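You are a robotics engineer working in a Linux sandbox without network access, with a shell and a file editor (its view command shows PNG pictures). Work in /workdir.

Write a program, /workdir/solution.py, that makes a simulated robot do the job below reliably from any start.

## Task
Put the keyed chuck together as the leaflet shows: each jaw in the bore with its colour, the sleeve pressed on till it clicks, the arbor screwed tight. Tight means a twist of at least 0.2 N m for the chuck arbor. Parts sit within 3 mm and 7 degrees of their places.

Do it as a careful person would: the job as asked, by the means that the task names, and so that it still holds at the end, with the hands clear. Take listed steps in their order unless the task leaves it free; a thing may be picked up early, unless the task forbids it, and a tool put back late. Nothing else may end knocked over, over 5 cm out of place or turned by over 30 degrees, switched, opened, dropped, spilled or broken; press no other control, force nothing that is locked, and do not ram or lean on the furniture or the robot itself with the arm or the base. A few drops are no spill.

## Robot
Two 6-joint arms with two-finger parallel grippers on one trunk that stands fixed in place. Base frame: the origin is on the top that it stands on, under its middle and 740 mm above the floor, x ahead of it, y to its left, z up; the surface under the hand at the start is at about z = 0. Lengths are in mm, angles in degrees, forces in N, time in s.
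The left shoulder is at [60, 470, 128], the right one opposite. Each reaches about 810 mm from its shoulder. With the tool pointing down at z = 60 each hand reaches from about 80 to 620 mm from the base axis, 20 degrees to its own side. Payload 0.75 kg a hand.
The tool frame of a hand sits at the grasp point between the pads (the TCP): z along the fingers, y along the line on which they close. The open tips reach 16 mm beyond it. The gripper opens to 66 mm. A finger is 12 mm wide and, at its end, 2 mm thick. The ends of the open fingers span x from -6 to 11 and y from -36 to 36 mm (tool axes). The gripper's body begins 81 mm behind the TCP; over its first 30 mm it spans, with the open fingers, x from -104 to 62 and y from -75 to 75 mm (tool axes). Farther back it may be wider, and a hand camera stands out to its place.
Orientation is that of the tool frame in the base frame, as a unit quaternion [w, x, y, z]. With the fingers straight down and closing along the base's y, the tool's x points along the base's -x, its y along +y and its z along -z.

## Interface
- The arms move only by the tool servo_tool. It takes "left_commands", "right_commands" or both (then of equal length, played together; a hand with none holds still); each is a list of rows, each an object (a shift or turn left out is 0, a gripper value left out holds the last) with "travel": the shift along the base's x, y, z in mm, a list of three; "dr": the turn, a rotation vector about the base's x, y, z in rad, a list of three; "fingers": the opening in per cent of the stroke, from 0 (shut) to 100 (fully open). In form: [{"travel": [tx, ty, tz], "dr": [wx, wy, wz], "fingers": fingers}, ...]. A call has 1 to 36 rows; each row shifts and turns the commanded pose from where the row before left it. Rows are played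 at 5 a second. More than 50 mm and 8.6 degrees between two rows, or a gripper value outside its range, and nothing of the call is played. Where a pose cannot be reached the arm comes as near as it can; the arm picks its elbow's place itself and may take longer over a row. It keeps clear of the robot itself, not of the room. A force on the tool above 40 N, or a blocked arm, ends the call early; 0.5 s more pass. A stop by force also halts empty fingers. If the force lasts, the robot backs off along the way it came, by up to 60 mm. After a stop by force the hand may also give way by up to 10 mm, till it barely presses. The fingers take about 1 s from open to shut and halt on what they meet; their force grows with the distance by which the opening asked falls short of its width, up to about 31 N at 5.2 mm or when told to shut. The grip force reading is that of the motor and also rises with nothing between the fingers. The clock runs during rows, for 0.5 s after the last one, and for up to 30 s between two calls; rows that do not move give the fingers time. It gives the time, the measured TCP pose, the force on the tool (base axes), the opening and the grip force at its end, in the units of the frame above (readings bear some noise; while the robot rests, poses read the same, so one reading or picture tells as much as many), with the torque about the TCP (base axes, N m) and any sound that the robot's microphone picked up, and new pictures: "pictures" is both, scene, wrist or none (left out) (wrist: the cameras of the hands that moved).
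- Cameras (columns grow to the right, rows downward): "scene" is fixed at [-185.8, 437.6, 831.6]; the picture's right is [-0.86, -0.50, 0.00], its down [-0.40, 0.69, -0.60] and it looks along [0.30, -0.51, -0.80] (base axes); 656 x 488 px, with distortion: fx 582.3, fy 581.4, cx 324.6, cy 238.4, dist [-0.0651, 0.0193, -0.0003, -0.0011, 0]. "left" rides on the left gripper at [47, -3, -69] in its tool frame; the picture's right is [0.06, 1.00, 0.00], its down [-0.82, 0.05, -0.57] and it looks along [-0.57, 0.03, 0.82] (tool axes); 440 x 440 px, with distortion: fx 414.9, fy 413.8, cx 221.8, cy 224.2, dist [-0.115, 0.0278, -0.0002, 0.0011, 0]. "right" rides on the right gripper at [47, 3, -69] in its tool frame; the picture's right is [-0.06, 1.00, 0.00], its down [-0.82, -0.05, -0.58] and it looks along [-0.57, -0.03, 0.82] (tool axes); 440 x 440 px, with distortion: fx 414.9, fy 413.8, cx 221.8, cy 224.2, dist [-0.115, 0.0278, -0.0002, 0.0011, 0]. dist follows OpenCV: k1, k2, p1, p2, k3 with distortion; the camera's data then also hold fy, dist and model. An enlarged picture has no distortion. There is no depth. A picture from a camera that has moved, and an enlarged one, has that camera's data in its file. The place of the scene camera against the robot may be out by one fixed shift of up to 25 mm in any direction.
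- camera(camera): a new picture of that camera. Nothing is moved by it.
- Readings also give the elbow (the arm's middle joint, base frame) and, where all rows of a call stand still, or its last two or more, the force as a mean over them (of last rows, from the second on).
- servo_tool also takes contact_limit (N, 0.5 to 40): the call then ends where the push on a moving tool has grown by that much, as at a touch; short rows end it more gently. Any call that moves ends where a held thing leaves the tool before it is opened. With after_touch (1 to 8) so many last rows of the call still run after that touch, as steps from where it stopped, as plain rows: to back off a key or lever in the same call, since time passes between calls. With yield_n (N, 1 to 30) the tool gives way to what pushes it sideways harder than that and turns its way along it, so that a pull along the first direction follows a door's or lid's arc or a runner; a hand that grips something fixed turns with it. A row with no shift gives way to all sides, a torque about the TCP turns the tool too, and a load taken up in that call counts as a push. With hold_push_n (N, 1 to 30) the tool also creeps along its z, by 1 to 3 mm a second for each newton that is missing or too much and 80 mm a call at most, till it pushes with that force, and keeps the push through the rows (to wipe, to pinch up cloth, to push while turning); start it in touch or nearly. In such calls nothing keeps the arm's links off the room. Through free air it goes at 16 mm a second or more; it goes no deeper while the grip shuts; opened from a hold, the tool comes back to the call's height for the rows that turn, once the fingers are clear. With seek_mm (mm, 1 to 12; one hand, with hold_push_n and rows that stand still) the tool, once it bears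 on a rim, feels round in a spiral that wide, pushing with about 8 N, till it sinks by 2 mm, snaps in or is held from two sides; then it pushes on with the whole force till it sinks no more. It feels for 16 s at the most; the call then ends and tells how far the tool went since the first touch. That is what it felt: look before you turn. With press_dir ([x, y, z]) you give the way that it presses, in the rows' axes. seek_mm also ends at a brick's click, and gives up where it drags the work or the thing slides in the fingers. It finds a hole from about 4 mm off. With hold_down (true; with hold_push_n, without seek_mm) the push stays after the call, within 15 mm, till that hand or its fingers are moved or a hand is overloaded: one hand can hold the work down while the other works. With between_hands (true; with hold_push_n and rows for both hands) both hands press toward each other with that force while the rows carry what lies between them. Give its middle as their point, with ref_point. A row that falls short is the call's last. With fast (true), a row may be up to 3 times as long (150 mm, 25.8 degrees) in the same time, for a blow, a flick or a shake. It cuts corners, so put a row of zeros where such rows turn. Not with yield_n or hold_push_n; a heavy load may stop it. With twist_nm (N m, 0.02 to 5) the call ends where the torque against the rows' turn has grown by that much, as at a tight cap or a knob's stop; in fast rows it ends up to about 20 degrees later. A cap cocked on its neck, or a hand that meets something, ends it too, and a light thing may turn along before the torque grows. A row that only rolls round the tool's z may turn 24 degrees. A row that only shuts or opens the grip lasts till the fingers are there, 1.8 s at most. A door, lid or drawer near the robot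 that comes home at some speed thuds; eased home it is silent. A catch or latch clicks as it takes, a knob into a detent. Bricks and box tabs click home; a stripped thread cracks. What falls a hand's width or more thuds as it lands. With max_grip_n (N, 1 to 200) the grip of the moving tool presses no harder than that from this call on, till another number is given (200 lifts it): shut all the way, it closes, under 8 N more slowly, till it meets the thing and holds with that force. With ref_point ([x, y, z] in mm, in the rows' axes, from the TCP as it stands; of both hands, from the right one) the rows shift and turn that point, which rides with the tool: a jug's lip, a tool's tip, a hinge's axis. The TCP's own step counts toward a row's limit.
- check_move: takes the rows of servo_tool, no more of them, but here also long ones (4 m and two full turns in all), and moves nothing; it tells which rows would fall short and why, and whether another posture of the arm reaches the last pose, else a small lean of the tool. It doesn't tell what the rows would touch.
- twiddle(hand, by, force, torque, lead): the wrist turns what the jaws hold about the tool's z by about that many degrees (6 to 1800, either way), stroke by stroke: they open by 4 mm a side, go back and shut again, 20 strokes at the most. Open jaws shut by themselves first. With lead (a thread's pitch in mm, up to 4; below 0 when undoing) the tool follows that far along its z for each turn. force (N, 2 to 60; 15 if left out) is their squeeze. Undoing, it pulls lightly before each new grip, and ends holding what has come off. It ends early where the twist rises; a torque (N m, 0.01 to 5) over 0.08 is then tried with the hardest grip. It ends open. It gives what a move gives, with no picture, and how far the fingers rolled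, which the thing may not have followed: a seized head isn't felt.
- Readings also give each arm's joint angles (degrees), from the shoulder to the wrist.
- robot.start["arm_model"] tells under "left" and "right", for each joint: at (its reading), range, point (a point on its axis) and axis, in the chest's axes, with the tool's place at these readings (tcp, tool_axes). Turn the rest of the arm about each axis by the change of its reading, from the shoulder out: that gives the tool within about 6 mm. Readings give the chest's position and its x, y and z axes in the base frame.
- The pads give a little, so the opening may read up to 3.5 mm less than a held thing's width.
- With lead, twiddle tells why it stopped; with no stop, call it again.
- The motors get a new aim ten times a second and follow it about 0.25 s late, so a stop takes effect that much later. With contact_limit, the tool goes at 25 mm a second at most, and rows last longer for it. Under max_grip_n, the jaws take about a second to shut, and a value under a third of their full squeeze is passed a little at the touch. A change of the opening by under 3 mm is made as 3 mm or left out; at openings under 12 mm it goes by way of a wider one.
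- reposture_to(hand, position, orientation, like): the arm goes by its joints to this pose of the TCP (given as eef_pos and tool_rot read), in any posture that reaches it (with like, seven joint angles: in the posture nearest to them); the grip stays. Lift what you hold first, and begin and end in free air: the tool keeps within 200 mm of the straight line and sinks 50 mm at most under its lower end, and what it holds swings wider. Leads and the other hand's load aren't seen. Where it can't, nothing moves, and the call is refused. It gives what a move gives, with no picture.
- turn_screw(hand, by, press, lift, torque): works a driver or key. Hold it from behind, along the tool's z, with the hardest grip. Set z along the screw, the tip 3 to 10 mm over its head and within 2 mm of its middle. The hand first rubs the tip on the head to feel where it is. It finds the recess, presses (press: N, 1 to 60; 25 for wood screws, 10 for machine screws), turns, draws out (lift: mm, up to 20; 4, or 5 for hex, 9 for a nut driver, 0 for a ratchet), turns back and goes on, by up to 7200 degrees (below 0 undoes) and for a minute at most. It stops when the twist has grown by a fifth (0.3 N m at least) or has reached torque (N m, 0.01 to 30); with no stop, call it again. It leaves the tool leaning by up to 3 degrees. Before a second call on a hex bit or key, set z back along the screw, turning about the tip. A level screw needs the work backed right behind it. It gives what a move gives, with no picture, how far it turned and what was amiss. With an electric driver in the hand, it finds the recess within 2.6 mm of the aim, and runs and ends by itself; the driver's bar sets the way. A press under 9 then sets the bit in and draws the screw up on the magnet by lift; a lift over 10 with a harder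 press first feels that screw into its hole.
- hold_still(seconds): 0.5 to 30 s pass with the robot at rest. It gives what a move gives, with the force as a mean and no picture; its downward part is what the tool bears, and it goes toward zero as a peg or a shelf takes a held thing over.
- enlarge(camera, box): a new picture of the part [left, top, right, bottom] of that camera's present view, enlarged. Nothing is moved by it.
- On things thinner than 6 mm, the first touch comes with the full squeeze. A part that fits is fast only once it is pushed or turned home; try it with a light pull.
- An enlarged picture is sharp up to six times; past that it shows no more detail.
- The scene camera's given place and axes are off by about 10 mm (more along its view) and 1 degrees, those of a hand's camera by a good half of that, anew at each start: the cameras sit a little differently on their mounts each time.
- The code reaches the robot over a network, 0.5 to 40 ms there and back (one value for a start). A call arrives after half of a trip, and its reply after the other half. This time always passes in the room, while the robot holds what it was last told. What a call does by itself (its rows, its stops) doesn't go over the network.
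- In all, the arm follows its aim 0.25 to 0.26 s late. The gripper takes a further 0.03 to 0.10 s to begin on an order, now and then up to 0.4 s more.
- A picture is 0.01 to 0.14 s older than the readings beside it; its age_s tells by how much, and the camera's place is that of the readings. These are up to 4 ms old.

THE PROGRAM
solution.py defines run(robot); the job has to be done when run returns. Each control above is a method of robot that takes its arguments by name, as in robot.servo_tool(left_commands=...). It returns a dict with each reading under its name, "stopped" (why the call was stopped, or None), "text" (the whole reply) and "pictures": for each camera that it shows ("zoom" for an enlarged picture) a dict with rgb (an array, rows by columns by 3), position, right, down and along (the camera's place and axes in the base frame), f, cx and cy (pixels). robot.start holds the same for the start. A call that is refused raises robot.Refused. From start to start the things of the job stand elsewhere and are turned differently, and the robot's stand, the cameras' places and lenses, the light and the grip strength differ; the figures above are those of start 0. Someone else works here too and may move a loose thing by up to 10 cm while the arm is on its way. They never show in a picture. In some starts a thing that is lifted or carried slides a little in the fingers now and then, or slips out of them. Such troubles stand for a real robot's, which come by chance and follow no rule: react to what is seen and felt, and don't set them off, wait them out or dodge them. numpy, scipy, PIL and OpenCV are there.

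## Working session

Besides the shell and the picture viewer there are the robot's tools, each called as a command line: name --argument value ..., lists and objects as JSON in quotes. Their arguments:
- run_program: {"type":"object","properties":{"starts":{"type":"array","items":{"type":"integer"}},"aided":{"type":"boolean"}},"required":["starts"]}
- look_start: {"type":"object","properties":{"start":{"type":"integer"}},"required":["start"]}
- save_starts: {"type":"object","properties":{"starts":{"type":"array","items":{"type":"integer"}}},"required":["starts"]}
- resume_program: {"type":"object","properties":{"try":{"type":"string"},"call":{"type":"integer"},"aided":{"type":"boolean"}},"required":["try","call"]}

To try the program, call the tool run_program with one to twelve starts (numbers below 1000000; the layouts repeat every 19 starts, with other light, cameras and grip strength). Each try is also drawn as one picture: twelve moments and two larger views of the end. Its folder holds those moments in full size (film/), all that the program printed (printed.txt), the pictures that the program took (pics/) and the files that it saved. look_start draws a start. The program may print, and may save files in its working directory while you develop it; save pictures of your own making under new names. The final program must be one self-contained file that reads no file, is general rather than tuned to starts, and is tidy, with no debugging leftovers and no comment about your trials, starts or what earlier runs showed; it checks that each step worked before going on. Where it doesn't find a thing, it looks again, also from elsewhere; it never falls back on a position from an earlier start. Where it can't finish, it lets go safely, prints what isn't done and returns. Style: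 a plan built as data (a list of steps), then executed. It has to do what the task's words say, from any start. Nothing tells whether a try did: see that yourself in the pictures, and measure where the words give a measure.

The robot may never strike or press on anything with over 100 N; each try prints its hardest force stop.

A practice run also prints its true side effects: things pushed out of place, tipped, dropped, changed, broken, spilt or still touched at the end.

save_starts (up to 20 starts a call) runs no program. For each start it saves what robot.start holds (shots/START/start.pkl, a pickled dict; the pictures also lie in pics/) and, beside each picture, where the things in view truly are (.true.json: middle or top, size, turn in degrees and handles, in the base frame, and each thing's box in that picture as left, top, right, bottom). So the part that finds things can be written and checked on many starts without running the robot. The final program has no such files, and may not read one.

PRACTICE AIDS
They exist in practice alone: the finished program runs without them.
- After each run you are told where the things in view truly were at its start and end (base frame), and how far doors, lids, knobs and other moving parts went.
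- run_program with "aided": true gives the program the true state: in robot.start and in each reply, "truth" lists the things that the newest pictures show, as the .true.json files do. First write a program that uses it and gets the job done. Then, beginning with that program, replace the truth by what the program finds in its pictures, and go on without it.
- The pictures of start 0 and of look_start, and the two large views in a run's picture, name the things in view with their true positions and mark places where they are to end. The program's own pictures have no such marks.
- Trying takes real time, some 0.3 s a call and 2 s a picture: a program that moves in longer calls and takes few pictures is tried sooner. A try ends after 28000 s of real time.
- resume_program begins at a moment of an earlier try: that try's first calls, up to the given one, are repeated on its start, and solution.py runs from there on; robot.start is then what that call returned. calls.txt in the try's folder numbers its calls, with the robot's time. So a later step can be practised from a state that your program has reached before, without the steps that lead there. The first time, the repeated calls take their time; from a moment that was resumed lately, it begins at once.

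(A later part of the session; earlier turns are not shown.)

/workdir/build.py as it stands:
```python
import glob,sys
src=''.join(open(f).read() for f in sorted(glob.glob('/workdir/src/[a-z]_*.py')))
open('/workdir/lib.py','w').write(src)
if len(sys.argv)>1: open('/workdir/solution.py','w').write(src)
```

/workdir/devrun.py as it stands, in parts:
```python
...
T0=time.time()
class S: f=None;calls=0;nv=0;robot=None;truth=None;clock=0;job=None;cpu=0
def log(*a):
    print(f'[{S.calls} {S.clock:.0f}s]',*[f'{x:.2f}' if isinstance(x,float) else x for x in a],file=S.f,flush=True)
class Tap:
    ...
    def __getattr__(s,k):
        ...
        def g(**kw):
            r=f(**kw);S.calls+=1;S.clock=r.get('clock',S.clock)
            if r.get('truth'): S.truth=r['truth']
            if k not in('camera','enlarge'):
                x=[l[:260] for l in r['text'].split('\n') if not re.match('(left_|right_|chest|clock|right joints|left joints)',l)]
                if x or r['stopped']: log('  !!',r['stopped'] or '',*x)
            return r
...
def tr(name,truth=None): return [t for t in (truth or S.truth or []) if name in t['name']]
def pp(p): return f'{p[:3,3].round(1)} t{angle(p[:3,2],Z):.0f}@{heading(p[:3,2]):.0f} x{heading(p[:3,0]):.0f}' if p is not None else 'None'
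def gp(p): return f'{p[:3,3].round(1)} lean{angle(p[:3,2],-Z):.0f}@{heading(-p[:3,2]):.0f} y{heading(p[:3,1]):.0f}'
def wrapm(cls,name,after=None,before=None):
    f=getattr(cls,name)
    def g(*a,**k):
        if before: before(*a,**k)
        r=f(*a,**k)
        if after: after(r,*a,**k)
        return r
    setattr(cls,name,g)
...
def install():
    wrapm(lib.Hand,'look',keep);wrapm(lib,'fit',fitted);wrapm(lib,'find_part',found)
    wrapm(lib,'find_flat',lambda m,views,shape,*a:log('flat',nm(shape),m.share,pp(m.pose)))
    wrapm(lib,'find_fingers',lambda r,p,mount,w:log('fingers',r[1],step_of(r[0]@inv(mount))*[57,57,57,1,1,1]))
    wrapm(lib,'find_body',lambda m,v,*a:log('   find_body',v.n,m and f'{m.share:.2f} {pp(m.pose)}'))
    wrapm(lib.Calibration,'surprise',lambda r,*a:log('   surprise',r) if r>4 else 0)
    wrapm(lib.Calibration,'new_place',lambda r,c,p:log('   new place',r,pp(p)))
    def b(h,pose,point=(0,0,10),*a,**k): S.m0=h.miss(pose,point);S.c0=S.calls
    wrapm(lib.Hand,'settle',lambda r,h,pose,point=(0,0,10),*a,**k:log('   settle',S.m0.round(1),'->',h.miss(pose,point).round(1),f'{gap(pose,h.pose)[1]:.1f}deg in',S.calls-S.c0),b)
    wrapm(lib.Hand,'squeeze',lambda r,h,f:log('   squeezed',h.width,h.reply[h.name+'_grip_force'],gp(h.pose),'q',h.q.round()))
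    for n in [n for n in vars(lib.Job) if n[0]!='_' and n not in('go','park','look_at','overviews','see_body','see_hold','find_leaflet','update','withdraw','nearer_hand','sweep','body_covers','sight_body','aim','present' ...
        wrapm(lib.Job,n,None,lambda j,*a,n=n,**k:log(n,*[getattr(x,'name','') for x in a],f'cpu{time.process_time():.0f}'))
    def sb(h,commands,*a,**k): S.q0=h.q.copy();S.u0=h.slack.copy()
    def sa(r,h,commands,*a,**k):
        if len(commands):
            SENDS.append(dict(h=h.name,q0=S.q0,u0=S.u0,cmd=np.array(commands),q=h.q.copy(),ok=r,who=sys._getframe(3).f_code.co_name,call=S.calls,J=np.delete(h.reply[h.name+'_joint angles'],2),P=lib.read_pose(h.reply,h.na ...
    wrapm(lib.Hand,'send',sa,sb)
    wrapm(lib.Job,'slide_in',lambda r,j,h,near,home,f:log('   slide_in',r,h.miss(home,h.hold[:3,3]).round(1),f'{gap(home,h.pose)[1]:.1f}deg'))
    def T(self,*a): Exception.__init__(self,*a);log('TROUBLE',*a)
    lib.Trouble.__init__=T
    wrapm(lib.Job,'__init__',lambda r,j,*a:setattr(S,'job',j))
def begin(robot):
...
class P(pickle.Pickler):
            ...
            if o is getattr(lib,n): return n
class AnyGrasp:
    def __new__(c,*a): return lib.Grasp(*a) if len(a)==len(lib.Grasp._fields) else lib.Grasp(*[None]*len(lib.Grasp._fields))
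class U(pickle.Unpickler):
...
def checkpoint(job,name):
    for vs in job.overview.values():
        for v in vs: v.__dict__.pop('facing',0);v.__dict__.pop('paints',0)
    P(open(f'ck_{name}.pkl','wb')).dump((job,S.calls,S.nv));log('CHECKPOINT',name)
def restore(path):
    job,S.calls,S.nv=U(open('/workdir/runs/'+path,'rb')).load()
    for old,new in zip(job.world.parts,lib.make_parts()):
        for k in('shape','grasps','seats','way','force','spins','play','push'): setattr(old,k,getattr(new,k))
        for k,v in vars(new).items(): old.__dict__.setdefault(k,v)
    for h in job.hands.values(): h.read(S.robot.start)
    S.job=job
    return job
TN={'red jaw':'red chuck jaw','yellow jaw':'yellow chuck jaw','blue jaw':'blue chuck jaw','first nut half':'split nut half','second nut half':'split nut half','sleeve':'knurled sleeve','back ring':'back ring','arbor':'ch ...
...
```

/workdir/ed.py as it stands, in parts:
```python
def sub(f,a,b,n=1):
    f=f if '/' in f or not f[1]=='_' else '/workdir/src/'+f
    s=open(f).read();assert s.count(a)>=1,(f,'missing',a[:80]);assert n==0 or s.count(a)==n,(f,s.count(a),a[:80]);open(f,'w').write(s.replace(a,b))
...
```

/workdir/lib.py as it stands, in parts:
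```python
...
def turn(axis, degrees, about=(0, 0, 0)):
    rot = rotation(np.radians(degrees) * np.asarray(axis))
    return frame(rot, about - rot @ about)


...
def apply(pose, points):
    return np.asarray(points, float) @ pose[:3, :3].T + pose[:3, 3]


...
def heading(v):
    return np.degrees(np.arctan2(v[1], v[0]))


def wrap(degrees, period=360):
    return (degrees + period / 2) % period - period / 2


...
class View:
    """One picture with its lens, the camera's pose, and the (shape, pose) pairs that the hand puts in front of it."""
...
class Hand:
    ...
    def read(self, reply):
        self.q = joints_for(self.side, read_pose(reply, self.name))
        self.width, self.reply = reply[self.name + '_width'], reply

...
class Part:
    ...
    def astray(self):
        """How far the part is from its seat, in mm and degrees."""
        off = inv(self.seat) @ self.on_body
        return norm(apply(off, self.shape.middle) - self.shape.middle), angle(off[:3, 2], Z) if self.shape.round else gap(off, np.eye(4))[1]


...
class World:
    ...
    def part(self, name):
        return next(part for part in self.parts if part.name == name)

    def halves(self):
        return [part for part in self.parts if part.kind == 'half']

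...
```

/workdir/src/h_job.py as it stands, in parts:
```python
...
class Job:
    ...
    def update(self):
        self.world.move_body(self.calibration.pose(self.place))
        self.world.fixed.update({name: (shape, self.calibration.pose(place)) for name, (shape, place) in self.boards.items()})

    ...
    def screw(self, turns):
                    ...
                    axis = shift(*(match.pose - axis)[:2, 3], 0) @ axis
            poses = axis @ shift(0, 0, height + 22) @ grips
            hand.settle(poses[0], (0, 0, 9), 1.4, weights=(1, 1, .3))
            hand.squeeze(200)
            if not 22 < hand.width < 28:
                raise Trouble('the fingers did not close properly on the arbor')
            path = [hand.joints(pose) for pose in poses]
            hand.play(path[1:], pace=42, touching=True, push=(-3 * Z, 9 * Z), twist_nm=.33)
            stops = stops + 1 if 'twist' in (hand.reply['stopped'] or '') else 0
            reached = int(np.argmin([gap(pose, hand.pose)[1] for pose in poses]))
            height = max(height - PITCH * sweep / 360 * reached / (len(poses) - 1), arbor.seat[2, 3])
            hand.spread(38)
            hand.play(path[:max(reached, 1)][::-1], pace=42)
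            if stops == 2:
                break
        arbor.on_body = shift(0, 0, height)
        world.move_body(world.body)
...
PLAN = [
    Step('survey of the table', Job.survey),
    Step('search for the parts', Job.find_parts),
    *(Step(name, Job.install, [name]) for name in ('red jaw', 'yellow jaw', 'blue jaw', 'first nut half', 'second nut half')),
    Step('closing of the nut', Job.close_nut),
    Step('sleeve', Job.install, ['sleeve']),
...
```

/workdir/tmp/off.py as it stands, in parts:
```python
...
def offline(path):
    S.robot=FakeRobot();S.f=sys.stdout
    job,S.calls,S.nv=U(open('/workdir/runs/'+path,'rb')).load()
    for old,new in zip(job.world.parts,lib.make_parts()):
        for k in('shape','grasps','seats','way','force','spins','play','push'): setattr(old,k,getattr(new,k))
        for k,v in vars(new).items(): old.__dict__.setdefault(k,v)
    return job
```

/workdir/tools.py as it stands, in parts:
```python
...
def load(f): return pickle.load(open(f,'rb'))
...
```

```bash
cd /workdir && cat src/b_shapes.py src/d_model.py; cat ed.py off.py show.py
```

```text
# ---------------------------------------------------------------- shapes
# An edge is a row of six numbers: a point and the direction of the edge there.


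def circle(radius, z, centre=(0, 0), span=360, pitch=2.2):
    count = max(12, int(np.radians(span) * radius / pitch))
    a = np.radians((np.arange(count) + .5) / count * span - span / 2)
    return np.c_[centre[0] + radius * np.cos(a), centre[1] + radius * np.sin(a), 0 * a + z, -np.sin(a), np.cos(a), 0 * a]


def line(a, b, pitch=2.2):
    a, b = np.array(a, float), np.array(b, float)
    count = max(2, int(norm(b - a) / pitch))
    return np.c_[a + (np.arange(count)[:, None] + .5) / count * (b - a), np.tile(unit(b - a), (count, 1))]


def polygon(corners, pitch=2.2):
    return np.vstack([line(corners[i - 1], corners[i], pitch) for i in range(len(corners))])


def rectangle(x0, x1, y0, y1, z, pitch=2.2):
    return polygon([(x0, y0, z), (x1, y0, z), (x1, y1, z), (x0, y1, z)], pitch)


def lattice(*ranges):
    return np.stack(np.meshgrid(*ranges, indexing='ij'), -1).reshape(-1, len(ranges))


def rings(*spots, span=360, pitch=3):
    """Points on circles given as (radius, z)."""
    return np.vstack([circle(r, z, span=span, pitch=pitch)[:, :3] for r, z in spots])


def placed(pose, edges):
    return np.c_[apply(pose, edges[:, :3]), edges[:, 3:] @ pose[:3, :3].T]


class Lathe:
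    """A solid turned about z from a closed (radius, z) profile; with `cut`, only its part at x > cut."""

    def __init__(self, profile, cut=None):
        self.profile, self.cut = np.array(profile, float), cut
        self.low = np.array([0, self.profile[:, 1].min()]) - 12
        mask = np.zeros(np.int32((self.profile.max(0) + 12 - self.low) * 10)[::-1], np.uint8)
        for side in (1, -1):
            cv2.fillPoly(mask, [np.int32(np.round((self.profile * (side, 1) - self.low) * 10))], 1)
        self.field = (cv2.distanceTransform(1 - mask, cv2.DIST_L2, 5) - cv2.distanceTransform(mask, cv2.DIST_L2, 5)) / 10

    def distance(self, p):
        r, z = (np.hypot(p[..., 0], p[..., 1]) - self.low[0]) * 10 + .5, (p[..., 2] - self.low[1]) * 10 + .5
        i, j = np.clip(z, 0, len(self.field) - 1), np.minimum(r, self.field.shape[1] - 1)
        d, beyond = self.field[i.astype(int), j.astype(int)], np.hypot(z - i, r - j) / 10
        d = np.where(beyond > 0, np.maximum(d, beyond + 12), d)
        return d if self.cut is None else np.maximum(d, self.cut - p[..., 0])

    def points(self):
        rim = np.vstack([line((*a, 0), (*b, 0), 4)[:, :2] for a, b in zip(self.profile, np.roll(self.profile, 1, 0)) if a[0] + b[0]])
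        spots = [spot for spot in np.r_[self.profile, rim[::2]] if spot[0] > 0]
        return rings(*spots, span=360 if self.cut is None else 184, pitch=4)


class Block:
    def __init__(self, x0, x1, y0, y1, z0, z1):
        self.low, self.high = np.array([x0, y0, z0], float), np.array([x1, y1, z1], float)

    def distance(self, p):
        d = np.maximum(self.low - p, p - self.high)
        return norm(np.maximum(d, 0), axis=-1) + np.minimum(d.max(-1), 0)

    def points(self, pitch=18):
        points = lattice(*(np.linspace(a, b, 2 + int((b - a) / pitch)) for a, b in zip(self.low, self.high)))
        return points[self.distance(points) > -.01]


class Wedge:
    """A convex solid from faces given as (outward normal, point)."""

    def __init__(self, faces):
        self.normals = unit(np.array([normal for normal, _ in faces], float))
        self.levels = (self.normals * [point for _, point in faces]).sum(1)

    def distance(self, p):
        return (p @ self.normals.T - self.levels).max(-1)


class Shape:
    """Edges to be matched in pictures, round walls that give outlines, and solids that hide and collide.

    `skin` lists points by their paint; `grain` holds edges that are there in kind but not in a known place.
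    """

    def __init__(self, curves, walls, solids, middle, reach, skin=None, grain=()):
        self.curves, self.grain = np.vstack([np.zeros((0, 6)), *curves]), np.vstack([np.zeros((0, 6)), *grain])
        self.walls, self.solids, self.skin = walls, solids, skin or {}
        self.middle, self.reach = np.array(middle, float), reach
        self.round = isinstance(solids[0], Lathe) and solids[0].cut is None and len(solids) == 1

    def points(self):
        return np.vstack([solid.points() for solid in self.solids])

    def distance(self, points):
        return np.min([solid.distance(points) for solid in self.solids], axis=0)

    def edges(self, eye):
        found = [self.curves]
        for r0, z0, r1, z1 in self.walls:
            facing = (r0 + (r1 - r0) / (z1 - z0) * (eye[2] - z0)) / (np.hypot(*eye[:2]) + 1e-9)
            for side in (1, -1) if abs(facing) < 1 else ():
                a = np.arctan2(eye[1], eye[0]) + side * np.arccos(facing)
                c, s = np.cos(a), np.sin(a)
                if self.solids[0].cut is None or c > .03:
                    found.append(line((r0 * c, r0 * s, z0), (r1 * c, r1 * s, z1), 1.4))
        return np.vstack(found)

    def hides(self, points, eye):
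        """Which of the points (own frame) cannot be seen from the eye."""
        way = unit(eye - points)
        along = ((self.middle - points) * way).sum(1)
        half = np.sqrt(np.maximum(self.reach ** 2 - norm(self.middle - points, axis=1) ** 2 + along ** 2, 0))
        t, end = np.maximum(along - half, .4), np.minimum(along + half, norm(eye - points, axis=1))
        hidden = np.zeros(len(points), bool)
        live = np.flatnonzero((half > 0) & (t < end))
        while len(live):
            d = self.distance(points[live] + way[live] * t[live, None])
            hidden[live[d < -.25]] = True
            t[live] += np.maximum(d + .25, np.clip(t[live] / 25, .5, 2))
            live = live[(d >= -.25) & (t[live] < end[live])]
        return hidden


# The chuck body's frame: the origin on the table under its axis, the red bore towards +y.
STAND_TOP, FLANGE, COLLAR, SHOULDER, SPIGOT = 19.85, 56.8, 62.0, 95.85, 100.5
BORE_RADIUS, BORE_LEAN, DOT_RADIUS = 13.65, 13.5, 39.1
PITCH = 1
BORES = {'red': 90, 'yellow': 210, 'blue': 330}


def body_shape():
    curves = [rectangle(-54, 54, -49.1, 49.1, STAND_TOP, 4), circle(24.35, COLLAR), circle(27.45, FLANGE), circle(27.45, 54.1, pitch=4),
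              circle(11.93, SHOULDER), circle(7.86, SPIGOT, pitch=1.6), circle(5.1, SPIGOT, pitch=1.2)]
    skin = {}
    for colour, azimuth in BORES.items():
        marks = [circle(5.5, STAND_TOP, (DOT_RADIUS, 0), pitch=1.2), rectangle(19.8, 24.2, -3.2, 3.2, COLLAR, 1.2),
                 circle(4.96, COLLAR, (BORE_RADIUS, 0))]
        curves += [placed(turn(Z, azimuth), mark) for mark in marks]
        skin[colour] = apply(turn(Z, azimuth), rings((3, STAND_TOP)) + X * DOT_RADIUS)
    profile = [(0, 19), (24.9, 19), (24.9, 45), (19.6, 45), (19.6, 54.1), (27.45, 54.1), (27.45, FLANGE), (24.35, FLANGE),
               (24.35, COLLAR), (7.6, COLLAR), (11.93, 79.6), (11.93, SHOULDER), (7.86, SHOULDER), (7.86, SPIGOT), (0, SPIGOT)]
    walls = [(11.93, 79.6, 11.93, SHOULDER), (7.6, COLLAR, 11.93, 79.6), (24.9, STAND_TOP, 24.9, 45)]
    solids = [Lathe(profile), Block(-54, 54, -49.1, 49.1, 0, STAND_TOP), Block(-4, 4, -33, -24, 27, 36)]
    return Shape(curves, walls, solids, (0, 0, 25), 80, skin)


def jaw_shape(colour):
    curves = [circle(4.62, 54, pitch=.9), circle(4.62, 38.7, pitch=1.4)]
    walls = [(4.62, 38.7, 4.62, 54), (4.55, 9, 4.55, 38.7), (1.8, 1, 4.5, 8)]
    solid = Lathe([(0, 0), (1.5, 0), (4.5, 8), (4.5, 54), (0, 54)])
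    skin = {colour: rings((2, 54), (4.5, 51), (4.5, 47), (4.5, 42)), 'grey': rings((4.5, 34), (4.5, 28))}
    return Shape(curves, walls, [solid], (0, 0, 27), 28, skin)


def half_shape():
    profile, span = [(19.4, 0), (24.5, 0), (24.5, 8.3), (23.6, 10), (21.9, 10)], 176.8
    curves = [circle(r, z, span=span, pitch=pitch) for (r, z), pitch in zip(profile, (1.8, 1.8, 2.5, 3.5, 1.8))]
    curves += [placed(turn(Z, side * span / 2), polygon([(r, 0, z) for r, z in profile], 1)) for side in (1, -1)]
    skin = {'yellow': rings((22.7, 10), (22, 0), (24.5, 4), (20.6, 4.8), span=170, pitch=4)}
    return Shape(curves, [(24.5, 0, 24.5, 8.3)], [Lathe(profile, .6)], (12.5, 0, 5), 28, skin)


def sleeve_shape():
    curves = [circle(27.2, 37.9, pitch=3), circle(26.25, 39, pitch=3), circle(12.4, 39, pitch=1.5), circle(27.2, 0, pitch=6),
              circle(24.9, 0, pitch=6)]
    solid = Lathe([(24.9, 0), (27.3, 0), (27.3, 37.9), (26.25, 39), (12.4, 39), (12.4, 36), (24.9, 36)])
    skin = {'grey': rings((16, 39), (23, 39), pitch=8), 'dark': rings((27.3, 12), (27.3, 26), pitch=10)}
    return Shape(curves, [(27.4, 5, 27.4, 37)], [solid], (0, 0, 19.5), 34, skin)


def ring_shape():
    curves = [circle(16, 4.6, pitch=1.5), circle(16, .4, pitch=1.5), circle(9.1, 5), circle(8.3, 4.2), circle(9.1, 0), circle(8.3, .8)]
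    solid = Lathe([(9.1, 0), (15.6, 0), (16, .4), (16, 4.6), (15.6, 5), (9.1, 5), (8.3, 4.2), (8.3, .8)])
    return Shape(curves, [(16, .4, 16, 4.6)], [solid], (0, 0, 2.5), 17, {'yellow': rings((12.5, 5), (12.5, 0), (16, 2.5), pitch=4)})


def arbor_shape():
    curves = [circle(13, 14, pitch=1.6), circle(13, 30, pitch=1.6), circle(5.6, 66, pitch=1.2), circle(4.3, 0, pitch=1.6),
              circle(6, 30)]
    walls = [(4.8, 1, 4.8, 14), (13, 14, 13, 30), (6, 30, 6, 65.5)]
    solid = Lathe([(0, 0), (4, 0), (4.8, 1), (4.8, 14), (13, 14), (13, 30), (6, 30), (6, 65.5), (5.5, 66), (0, 66)])
    grain = [line(point, point + 12 * Z, 3) for point in rings((13, 16), pitch=4)]
    skin = {'grey': rings((13, 18), (13, 26), (6, 40), (6, 58), (9.5, 30), pitch=6)}
    return Shape(curves, walls, [solid], (0, 0, 33), 35, skin, grain)


def board_shape(fitting, holes, peg=()):
    x0, x1, y0, y1, _, top = fitting
    curves = [rectangle(-95, 95, -95, 87, 9, 6), rectangle(-95, 95, 87, 95, 25, 6), rectangle(x0, x1, y0, y1, top, 4)]
    solids = [Block(-95, 95, -95, 95, 0, 9), Block(-95, 95, 87, 95, 0, 25), Block(*fitting), *peg]
    return Shape(curves + [circle(5.2, top, hole) for hole in holes], [], solids, (0, 0, 9), 140)


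def leaflet_shape():
    foot, knee = np.array([(-210, -96, 0), (210, -96, 0)]), 60 * np.array([0, .577, 1])
    solid = Wedge([((0, -1, .577), foot[0]), (-X, foot[0]), (X, foot[1]), (Z, 265 * Z), (Y, 97 * Y), (-Z, foot[0])])
    return Shape([line(*foot, 5), *(line(end, end + knee, 5) for end in foot)], [], [solid], (0, -96, 0), 400)


def finger_corners(width, depth, side):
    """The four corners of a finger's cross-section at a depth behind its tip."""
    inner, outer = width / 2 + .07 * depth, width / 2 + min(.25 + .376 * depth, 24)
    return np.array([(x, side * y, TIP - depth) for x in (-5.2 - .287 * depth, 5.2 + .228 * depth) for y in (inner, outer)])


def fingers_shape(width):
    curves, solids = [], []
    for side in (1, -1):
        near, middle, far = (finger_corners(width, depth, side) for depth in (0, 30, 50))
        curves += [line(near[0], near[2], .8), line(near[0], far[0], 1.5), line(near[3], middle[3], 1.5)]
        solids.append(Wedge([(Z, near[0]), (-Z, -70 * Z), ((-1, 0, .287), near[0] - .3 * X), ((1, 0, .228), near[2] + .3 * X),
                             ((0, -side, -.07), near[0] - .3 * side * Y), ((0, side, .376), near[1] + .8 * side * Y)]))
    return Shape(curves, [], solids, (0, 0, 0), 95)


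@functools.cache
def hand_points(width):
    """Points on the fingers, and on the bulk behind them, in the grip's frame."""
    fingers = []
    for side, depth in itertools.product((1, -1), (0, 3, 6, 10, 14, 19, 25, 32, 40, 50, 62, 75)):
        corners = finger_corners(width, depth, side) + np.outer([0, 1, 0, 1], side * Y) * max(0, 1.5 - depth / 4)
        fingers += [corners[:2] + share * (corners[2:] - corners[:2]) for share in np.linspace(0, 1, 3 + depth // 16)]
    bulk = [Block(-32, 30, -77, 77, -112, -72), Block(30, 66, -14, 14, -95, -62), Block(-110, -32, -30, 30, -150, -98),
            Block(-38, 38, -38, 38, -230, -112)]
    return np.vstack(fingers), np.vstack([block.points(24) for block in bulk])


TIP = 16
BODY, HALF, SLEEVE, RING, ARBOR = body_shape(), half_shape(), sleeve_shape(), ring_shape(), arbor_shape()
LEAFLET = leaflet_shape()
JAW_BOARD = board_shape((-70, 70, 30, 60, 0, 31), [])
SLEEVE_BOARD = board_shape((-5, 25, 30, 60, 0, 25), [(10, 45)], [Block(40, 56, -48, -32, 0, 16.5), Block(43, 53, -45, -35, 0, 22)])


# ---------------------------------------------------------------- the arms' kinematics and their calibration

SIDES = {'left': 1, 'right': -1}
UPPER_ARM, FOREARM, HAND = np.array([60., 0, 300]), 300., 199.7
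JOINT_LOW, JOINT_HIGH = np.array([-30, -95, 28, -100, 15, -165]), np.array([74.5, 66, 160, 100, 121, 165])
MASSES = [(1, 1., (15, 0, 190)), (2, .5, (0, 0, 100)), (2, .5, (0, 0, 260)), (4, .4, (0, 0, 40)), (5, .7, (-10, 0, 110))]


def shoulder(side):
    return np.array([60., 470 * side, 128])


def chain(side, q):
    """The tool pose at these joint angles, with each joint's frame and axis."""
    axes = [-side * Z, Y, Y, -side * Z, Y, -side * Z]
    links = [shoulder(side), (0, 0, 0), UPPER_ARM, Z * FOREARM, (0, 0, 0), (0, 0, 0)]
    frames, pose = [], np.eye(4)
    for axis, link, value in zip(axes, links, q):
        pose = pose @ frame(rotation(np.radians(value) * axis), link)
        frames.append(pose)
    return pose @ shift(Z * HAND), np.array(frames), np.array([f[:3, :3] @ axis for f, axis in zip(frames, axes)])


def joints_for(side, poses):
    """Joint angles for one tool pose or a stack of them."""
    wrist = poses[..., :3, 3] - HAND * poses[..., :3, 2] - shoulder(side)
    swing, span, upper = np.arctan2(wrist[..., 1], wrist[..., 0]), norm(wrist, axis=-1), norm(UPPER_ARM)
    lean = np.arccos(wrist[..., 2] / span)
    first, second = (np.arccos(np.clip((a * a + span * span - b * b) / (2 * a * span), -1, 1)) for a, b in ((upper, FOREARM), (FOREARM, upper)))
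    first, second = lean - first - np.arctan2(*UPPER_ARM[::2]), lean + second
    c, s, cf, sf = np.cos(swing), np.sin(swing), np.cos(second), np.sin(second)
    forearm = np.stack([np.stack(row, -1) for row in ((c * cf, s * cf, -sf), (-s, c, 0 * c), (c * sf, s * sf, cf))], -2)
    m = forearm @ poses[..., :3, :3]
    twist, roll = np.arctan2(m[..., 1, 2], m[..., 0, 2]), np.arctan2(m[..., 2, 1], -m[..., 2, 0])
    return np.degrees(np.stack([-side * swing, first, second - first, -side * twist, np.arccos(m[..., 2, 2]), -side * roll], -1))


def joint_margin(q):
    return np.minimum(q - JOINT_LOW, JOINT_HIGH - q).min(-1)


def weight_torques(side, q):
    """The torque of the arm's own weight on each joint, in N m."""
    _, frames, axes = chain(side, q)
    torques = np.zeros(6)
    for link, mass, place in MASSES:
        levers = apply(frames[link], place) - frames[:link + 1, :3, 3]
        torques[:link + 1] += (np.cross(levers, -Z * mass * 9.81e-3) * axes[:link + 1]).sum(1)
    return torques


def twists(pose, axes, points):
    """Steps of a pose, in its own frame, per degree about each of the axes."""
    return np.radians(np.c_[axes @ pose[:3, :3], np.cross(axes, pose[:3, 3] - points) @ pose[:3, :3]]).T


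class ArmModel:
    """Where an arm's camera truly is for given joint readings.

    Its 30 numbers, six of each: joint offsets, joint gains, sag per N m, the base's error and the camera mount's error.
    """
    SPREAD = np.array([[3] * 6, [.6] * 6, [.01, .1, .15, .6, .5, .3], [.2, .2, .2, 1.5, 1.5, 1.5], [.6, .6, .6, 5, 5, 5]]).ravel()
    MIDDLE, SCALE = np.array([62, 10, 90, 20, 88, 20]), np.r_[[np.radians(1)] * 3, 1, 1, 1]

    def __init__(self, side, mount):
        self.side, self.mount, self.errors = side, mount, np.zeros((5, 6))

    def causes(self, q):
        return np.array([np.ones(6), np.radians(q - self.MIDDLE), weight_torques(self.side, q) - (0, 7, 4.8, 0, 0, 0)])

    def base(self):
        return shift(shoulder(self.side)) @ motion(self.errors[3] * self.SCALE) @ shift(-shoulder(self.side))

    def lens(self):
        return self.mount @ motion(self.errors[4] * self.SCALE)

    def camera(self, q, slopes=False):
        causes = self.causes(q)
        tool, frames, axes = chain(self.side, q + (causes * self.errors[:3]).sum(0))
        camera = tool @ self.lens()
        if not slopes:
            return self.base() @ camera
        joints, slide = twists(camera, axes, frames[:, :3, 3]), np.r_[np.zeros((3, 3)), camera[:3, :3].T]
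        return self.base() @ camera, np.hstack(
            [*(joints * cause for cause in causes), twists(camera, np.eye(3), shoulder(self.side)), slide, np.diag(self.SCALE)])

    def readings(self, camera, exact=True):
        """The joint readings that put the camera at a pose; for a stack of poses, to within half a degree."""
        true = joints_for(self.side, inv(self.base()) @ camera @ inv(self.lens()))
        q = true - self.errors[0] - self.errors[1] * np.radians(true - self.MIDDLE)
        return true - (self.causes(q) * self.errors[:3]).sum(0) if exact else q


Sighting = collections.namedtuple('Sighting', 'hand q place seen weight')


class Calibration:
    """Fits both arms' models, and the places of things that stand flat on the table, to all sightings of them."""
    JITTER = np.r_[[np.radians(.12)] * 3, .3, .3, .3]

    def __init__(self, models):
        self.models, self.places, self.sightings, self.doubt = models, [], [], None

    def new_place(self, pose):
        self.places.append(np.array([*pose[:2, 3], heading(pose[:3, 0])]))
        return len(self.places) - 1

    def pose(self, place):
        x, y, yaw = self.places[place]
        return shift(x, y, 0) @ turn(Z, yaw)

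    def sighting(self, view, match, place):
        seen = inv(view.pose) @ match.pose
        rot, at = seen[:3, :3], seen[:3, 3]
        carry = np.block([[rot, np.zeros((3, 3))], [np.cross(at, rot.T).T, rot]])
        doubt = carry @ inv(match.information / 6 + np.diag([10, 10, 10, 1e-3, 1e-3, 1e-3])) @ carry.T + np.diag(self.JITTER ** 2)
        return Sighting(view.hand.name, view.q, place, seen, np.linalg.cholesky(inv(doubt)).T)

    def misfit(self, sighting):
        """A sighting's weighted error, its slopes, and the numbers of the state that they belong to."""
        camera, slopes = self.models[sighting.hand].camera(sighting.q, True)
        pose = self.pose(sighting.place)
        moves = np.c_[np.r_[np.zeros((3, 2)), camera[:2, :3].T], twists(camera, Z[None], pose[:3, 3])]
        index = np.r_[30 * list(self.models).index(sighting.hand) + np.arange(30), 60 + 3 * sighting.place + np.arange(3)]
        return sighting.weight @ step_of(inv(camera) @ pose @ inv(sighting.seen)), sighting.weight @ np.c_[-slopes, moves], index

    def surprise(self, sighting):
        """By how many standard deviations a new sighting differs from what is expected."""
        error, slopes, index = self.misfit(sighting)
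        return np.sqrt(error @ np.linalg.solve(slopes @ self.doubt[np.ix_(index, index)] @ slopes.T + np.eye(6), error))

    def add(self, sighting):
        self.sightings.append(sighting)
        self.solve()

    def solve(self):
        hands = list(self.models)
        for _ in range(3):
            state = np.concatenate([self.models[hand].errors.ravel() for hand in hands] + self.places)
            prior = np.r_[np.tile(ArmModel.SPREAD, 2) ** -2., np.zeros(3 * len(self.places))]
            normal, push = np.diag(prior + 1e-6), -prior * state
            for sighting in self.sightings:
                error, slopes, index = self.misfit(sighting)
                trust = 1 / np.sqrt(1 + error @ error / 16)
                normal[np.ix_(index, index)] += trust * slopes.T @ slopes
                push[index] -= trust * slopes.T @ error
            self.doubt = inv(normal)
            state = state + self.doubt @ push
            for i, hand in enumerate(hands):
                self.models[hand].errors = state[30 * i:30 * i + 30].reshape(5, 6)
            self.places = list(state[60:].reshape(-1, 3))
def sub(f,a,b,n=1):
    f=f if '/' in f or not f[1]=='_' else '/workdir/src/'+f
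    s=open(f).read();assert s.count(a)>=1,(f,'missing',a[:80]);assert n==0 or s.count(a)==n,(f,s.count(a),a[:80]);open(f,'w').write(s.replace(a,b))
def between(f,a,b,new):
    f=f if '/' in f or not f[1]=='_' else '/workdir/src/'+f
    s=open(f).read();i=s.index(a);j=s.index(b,i+1) if b else len(s);open(f,'w').write(s[:i]+new+s[j:])
import sys; sys.path.insert(0,'/workdir')
from devrun import *
class FakeRobot:
    Refused=Exception
def offline(path):
    S.robot=FakeRobot();S.f=sys.stdout
    job,S.calls,S.nv=U(open('/workdir/runs/'+path,'rb')).load()
    for old,new in zip(job.world.parts,lib.make_parts()):
        for k in('shape','grasps','seats','way','force','spins','play','push'): setattr(old,k,getattr(new,k))
        for k,v in vars(new).items(): old.__dict__.setdefault(k,v)
    return job
"show.py run n n n : views with the fits laid over; suffix z = zoom on fit, r = raw"
from tools import *
import lib,glob
run='/workdir/runs/'+sys.argv[1] if os.path.exists('/workdir/runs/'+sys.argv[1]) else glob.glob('/workdir/runs/'+sys.argv[1]+'*')[0]
F=load(run+'/fits.pkl') if os.path.exists(run+'/fits.pkl') else [];ims=[]
for a in sys.argv[2:]:
    n=int(a.rstrip('zr'));d=load(f'{run}/v{n:03d}.pkl');v=View(d['pic'],d['pose']);v.covers=[(fingers_shape(d['width']),d['grip'])]
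    it={}
    for k,s,p,w in F:
        if k==n: it[s if s not in('JAW','HALF') else s+w+str((p[:3,3]/8).round())]=(jaw_shape('red') if s=='JAW' else getattr(lib,s),v.pose@p)
    it=list(it.values());sc=2.5 if 'z' in a else 1
    im=overlay(v,[] if 'r' in a else it,sc)
    if 'z' in a:
        small=sorted(it,key=lambda x:x[0].reach)
        u=v.project(apply(small[0][1],small[0][0].middle)) if it else np.array([220,220]);u=np.int32(np.clip(u*sc-220,0,440*sc-440));im=im[u[1]:u[1]+440,u[0]:u[0]+440].copy()
    ims.append(label(im,a))
sheet(ims,min(len(ims),3))
```

```bash
cd /workdir && du -sh runs; df -h /workdir | tail -1; ls -la runs/031_start12/*.pkl | grep ck_; ls runs | tail -5; cat solution.py | head -40; nproc; cat tools.py | head -50
```

```text
5.4G	runs
/dev/vda        252G  7.1G   75G   9% /
-rw-r--r-- 1 agent agent 53894612 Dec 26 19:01 runs/031_start12/ck_blue.pkl
-rw-r--r-- 1 agent agent 53912351 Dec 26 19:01 runs/031_start12/ck_first.pkl
-rw-r--r-- 1 agent agent 53939941 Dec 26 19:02 runs/031_start12/ck_nut.pkl
-rw-r--r-- 1 agent agent 53928702 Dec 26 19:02 runs/031_start12/ck_second.pkl
-rw-r--r-- 1 agent agent 53946800 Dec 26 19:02 runs/031_start12/ck_sleeve_held.pkl
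-rw-r--r-- 1 agent agent 53956929 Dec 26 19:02 runs/031_start12/ck_sleeve_low.pkl
036_start12
037_start12
038_start12
039_start12
040_start12
import sys; sys.path.insert(0,'/workdir')
from devrun import *
def st(h,key,tag=''):
    F,T=h.reply.get(h.name+'_mean force'),h.reply[h.name+'_ft_torque']
    h.look();t=tr(key)[-1];log(tag,gp(h.pose),'T',T,t['centre'],t['foot_top_z'],t['yaw'],[x['yaw'] for x in tr('body')],h.width,h.reply['right_grip_force'])
@guard
def run(robot):
    job=restore('039_start12/ck_nearly.pkl');w=job.world;h=job.hands['right'];part=w.parts[7]
    z=87+22
    G=lambda a,p,z:w.body@shift(0,0,z)@turn(Z,a)@turn(Y,p)@DOWN@shift(0,0,-9)
    h.play([h.joints(G(30+90*s,25*(1-s),z)) for s in np.linspace(0,1,8)[1:]]);h.settle(G(120,0,z),within=.8);h.squeeze(200)
    for a in (70,50,40,30,20,10,0,-10,-20,-40,-60):
        q=h.q+h.slack;q[5]=h.joints(G(a,0,z))[5];h.send(list(np.linspace(h.q+h.slack,q,5)[1:])+[q]*2);st(h,'arbor',a)
    h.spread(38);st(h,'arbor','open')
2
import pickle,glob,time,os,sys
from lib import *
np.set_printoptions(suppress=True,precision=2,linewidth=200)
def Rq(q): return Rotation.from_quat([q[1],q[2],q[3],q[0]]).as_matrix()
def campose(p): return frame(np.array([p['right'],p['down'],p['along']]).T,p['position'])
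def load(f): return pickle.load(open(f,'rb'))
def overlay(view,items,sc=1.,im=None):
    im=cv2.resize(view.rgb,None,fx=sc,fy=sc,interpolation=cv2.INTER_CUBIC) if im is None else im
    for i,(shape,pose) in enumerate(items):
        e=view.outline(shape,pose,[x for x in items if x[1] is not pose])
        for u in (view.project(apply(pose,e[:,:3]))+.5)*sc-.5: cv2.circle(im,tuple(np.int32(u*16)),12,[(0,255,0),(255,0,255),(0,255,255),(255,0,0)][i%4],-1,cv2.LINE_AA,4)
    return im
def label(im,t):
    cv2.putText(im,t,(3,14),0,.45,(0,0,0),3);cv2.putText(im,t,(3,14),0,.45,(255,255,255),1);return im
def sheet(ims,cols,fn='/workdir/tmp/a.png'):
    h=max(i.shape[0] for i in ims);w=max(i.shape[1] for i in ims)
    W=np.zeros((h*((len(ims)+cols-1)//cols),w*cols,3),np.uint8)
    for i,m in enumerate(ims): W[i//cols*h:,i%cols*w:][:m.shape[0],:m.shape[1]]=m
    cv2.imwrite(fn,W[...,::-1])
```

```bash
cd /workdir && python - <<'E'
from ed import *
sub('h_job.py',"'twist' in (hand.reply","'torque' in (hand.reply")
f='/workdir/devrun.py'
sub(f,"if not re.match('(left_|right_|chest|clock|right joints|left joints)',l)]","if not re.match('(left_|right_|chest|clock|right joints|left joints|stops so far|stopped in)',l)]")
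sub(f,"lambda r,j,h,near,home,f:log","lambda r,j,h,near,home,f,*a:log")
sub(f,"class AnyGrasp:","""    def reducer_override(s,o):
        if isinstance(o,lib.View): return mkview,({k:v for k,v in vars(o).items() if k not in('tone','facing','paints','hand')},),{'hand':o.hand}
        if isinstance(o,lib.Lathe): return lib.Lathe,(o.profile,o.cut)
        return NotImplemented
def mkview(d):
    v=lib.View(d['picture'],d['pose']);v.__dict__.update(d);return v
class AnyGrasp:""")
sub(f,"""        for k in('shape','grasps','seats','way','force','spins','play','push'): setattr(old,k,getattr(new,k))
        for k,v in vars(new).items(): old.__dict__.setdefault(k,v)
    for h""","""        for k in('shape','grasps','way','force','spins','play','push','short'): setattr(old,k,getattr(new,k))
        for k,v in vars(new).items(): old.__dict__.setdefault(k,v)
    for h""")
sub('/workdir/off.py',"'grasps','seats','way','force','spins','play','push'","'grasps','way','force','spins','play','push','short'")
sub(f,"""    wrapm(lib.Job,'__init__',""","""    def stepwrap(step):
        def action(job,*a):
            log('STEP',step.name,f'real{time.time()-T0:.0f}');checkpoint(job,str(S.calls));getattr(job,step.action.__name__)(*a)
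        return step._replace(action=action)
    lib.PLAN[:]=[stepwrap(s) for s in lib.PLAN]
    def mv(m,w,hs,part): log('   MOVE',f'{m.cost:.1f}',m.hand.name,gp(m.grip),'w',m.grasp.width,'rest',pp(m.rest),'from',pp(part.pose))
    wrapm(lib,'best_move',mv)
    wrapm(lib,'choose_nut_seats',lambda r,w,h:log('   nut yaw',heading(w.halves()[0].seats[0][:3,0])))
    wrapm(lib,'best_orbit',lambda r,w,hs,c,*a:log('   orbit',r[0].name,gp(c@r[1][0]),'..',gp(c@r[1][-1])))
    wrapm(lib.Job,'inspect',lambda r,j,*ps:[log('   ASTRAY',p.name,*map(float,p.astray()),pp(p.on_body),'true',*[tb(t) for t in tr(TN[p.name])]) for p in ps])
    wrapm(lib.Job,'press',lambda r,*a:log('   pressed',r))
    wrapm(lib.Job,'screw',lambda r,*a:log('   screwed',r))
    wrapm(lib.Job,'__init__',""")
sub(f,"def wrapm(","""def tb(t):
    b=tr('chuck body')
    if not b: return str(t['centre'])
    return f"{apply(turn(Z,-b[0]['yaw']),np.array(t['centre'])-np.r_[b[0]['centre'][:2],0]).round(1)} y{wrap(t['yaw']-b[0]['yaw']):.0f} t{t.get('tilt',0):.0f}"
def wrapm(""")
s=open(f).read()
s+='''
def resume(path,robot):
    job=restore(path);J=lib.Job;lib.Job=lambda r:job
    for n,v in vars(J).items():
        if n[0]!='_': setattr(lib.Job,n,v)
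    lib.run(robot)
'''
open(f,'w').write(s)
E
cat > full.py <<'E'
import sys; sys.path.insert(0,'/workdir')
from devrun import *
@guard
def run(robot): lib.run(robot)
E
cp full.py solution.py; python build.py; python - <<'E'
import json,glob
for t in json.load(open(glob.glob('/workdir/shots/12/pics/*scene.true.json')[0])): print(t)
E
python - <<'E'
from off import *
import io
j=offline('031_start12/ck_nut.pkl');j.done=set()
b=io.BytesIO();P(b).dump((j,0,0));print(len(b.getvalue()))
t=time.time();j=U(io.BytesIO(b.getvalue())).load()[0];print(time.time()-t,j.overview['left'][0].hand is j.hands['left'])
E
```

```text
time_s
things
7341606
0.1456904411315918 True
```

run_program --starts '[12,0]' --aided true

```text
start 12: the program ran to its end; ended at 1189 s after 617 calls; force stops 0; side effects: none; picture: runs/041_start12/film.png
truly, at the start (base frame, mm): chuck body on its stand middle [188.0, 10.0, 50.0], turned -9.0 degrees; red chuck jaw middle [210.0, 253.0, 36.0], turned -83.0 degrees; yellow chuck jaw middle [217.0, 198.0, 36.0], turned -83.0 degrees; blue chuck jaw middle [223.0, 143.0, 36.0], turned -83.0 degrees; split nut half middle [98.0, 167.0, 14.0], turned -23.0 degrees; split nut half middle [131.0, 289.0, 11.0], turned 112.0 degrees; back ring middle [116.0, -224.0, 20.0], turned -92.0 degrees; knurled sleeve middle [175.0, -118.0, 28.0], turned 173.0 degrees; chuck arbor middle [216.0, -288.0, 14.0], turned -97.0 degrees; chuck leaflet middle [401.0, -13.0, 133.0], turned -92.0 degrees; jaw board middle [172.0, 193.0, 16.0], turned -83.0 degrees; sleeve board middle [158.0, -178.0, 13.0], turned -92.0 degrees
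truly, at the end (base frame, mm): chuck body on its stand middle [188.0, 10.0, 50.0], turned -9.0 degrees; red chuck jaw middle [189.0, 22.0, 56.0], turned -101.0 degrees; blue chuck jaw middle [198.0, 2.0, 56.0], turned -73.0 degrees; split nut half middle [200.0, 8.0, 67.0], turned -6.0 degrees; split nut half middle [176.0, 11.0, 67.0], turned 174.0 degrees; back ring middle [188.0, 10.0, 99.0], turned -102.0 degrees; knurled sleeve middle [188.0, 10.0, 76.0], turned -74.0 degrees; chuck arbor middle [188.0, 10.0, 120.0], turned 159.0 degrees; jaw board middle [172.0, 193.0, 16.0], turned -83.0 degrees; sleeve board middle [157.0, -178.0, 13.0], turned -92.0 degrees
tightening of the arbor: the fingers did not close properly on the arbor
tightening of the arbor: the chuck body was not where it had been
tightening of the arbor: the chuck body was not where it had been
tightening of the arbor: the chuck body was not where it had been
tightening of the arbor: the chuck body was not where it had been
tightening of the arbor: the chuck body was not where it had been
tightening of the arbor: the chuck body was not where it had been
not done: tightening of the arbor

start 0: the program ran to its end; ended at 451 s after 221 calls; force stops 0; side effects: none; picture: runs/041_start0/film.png
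truly, at the start (base frame, mm): chuck body on its stand middle [135.0, 22.0, 50.0], turned 128.0 degrees; red chuck jaw middle [205.0, 283.0, 36.0], turned -95.0 degrees; yellow chuck jaw middle [200.0, 228.0, 36.0], turned -95.0 degrees; blue chuck jaw middle [194.0, 173.0, 36.0], turned -95.0 degrees; split nut half middle [52.0, 167.0, 14.0], turned 13.0 degrees; split nut half middle [223.0, 325.0, 11.0], turned 131.0 degrees; back ring middle [87.0, -223.0, 20.0], turned -89.0 degrees; knurled sleeve middle [47.0, -125.0, 28.0], turned -100.0 degrees; chuck arbor middle [184.0, -288.0, 16.0], turned -89.0 degrees; chuck leaflet middle [388.0, 28.0, 133.0], turned -94.0 degrees; jaw board middle [155.0, 232.0, 16.0], turned -95.0 degrees; sleeve board middle [126.0, -175.0, 13.0], turned -89.0 degrees
truly, at the end (base frame, mm): chuck body on its stand middle [135.0, 22.0, 50.0], turned 128.0 degrees; red chuck jaw middle [125.0, 14.0, 56.0], turned -141.0 degrees; blue chuck jaw middle [133.0, 35.0, 56.0], turned 52.0 degrees; split nut half middle [51.0, 167.0, 14.0], turned 13.0 degrees; split nut half middle [222.0, 327.0, 11.0], turned 132.0 degrees; back ring middle [87.0, -223.0, 20.0], turned -89.0 degrees; knurled sleeve middle [47.0, -125.0, 28.0], turned -100.0 degrees; chuck arbor middle [184.0, -288.0, 16.0], turned -89.0 degrees; jaw board middle [154.0, 232.0, 16.0], turned -95.0 degrees; sleeve board middle [126.0, -175.0, 13.0], turned -89.0 degrees
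first nut half: the left arm was stopped: out of reach
first nut half: the left arm was stopped: out of reach
first nut half: the left arm was stopped: out of reach
first nut half: the left arm was stopped: out of reach
first nut half: the left arm was stopped: out of reach
first nut half: the left arm was stopped: out of reach
first nut half: the left arm was stopped: out of reach
not done: first nut half, second nut half, closing of the nut, sleeve, click of the sleeve, back ring, arbor, tightening of the arbor
```

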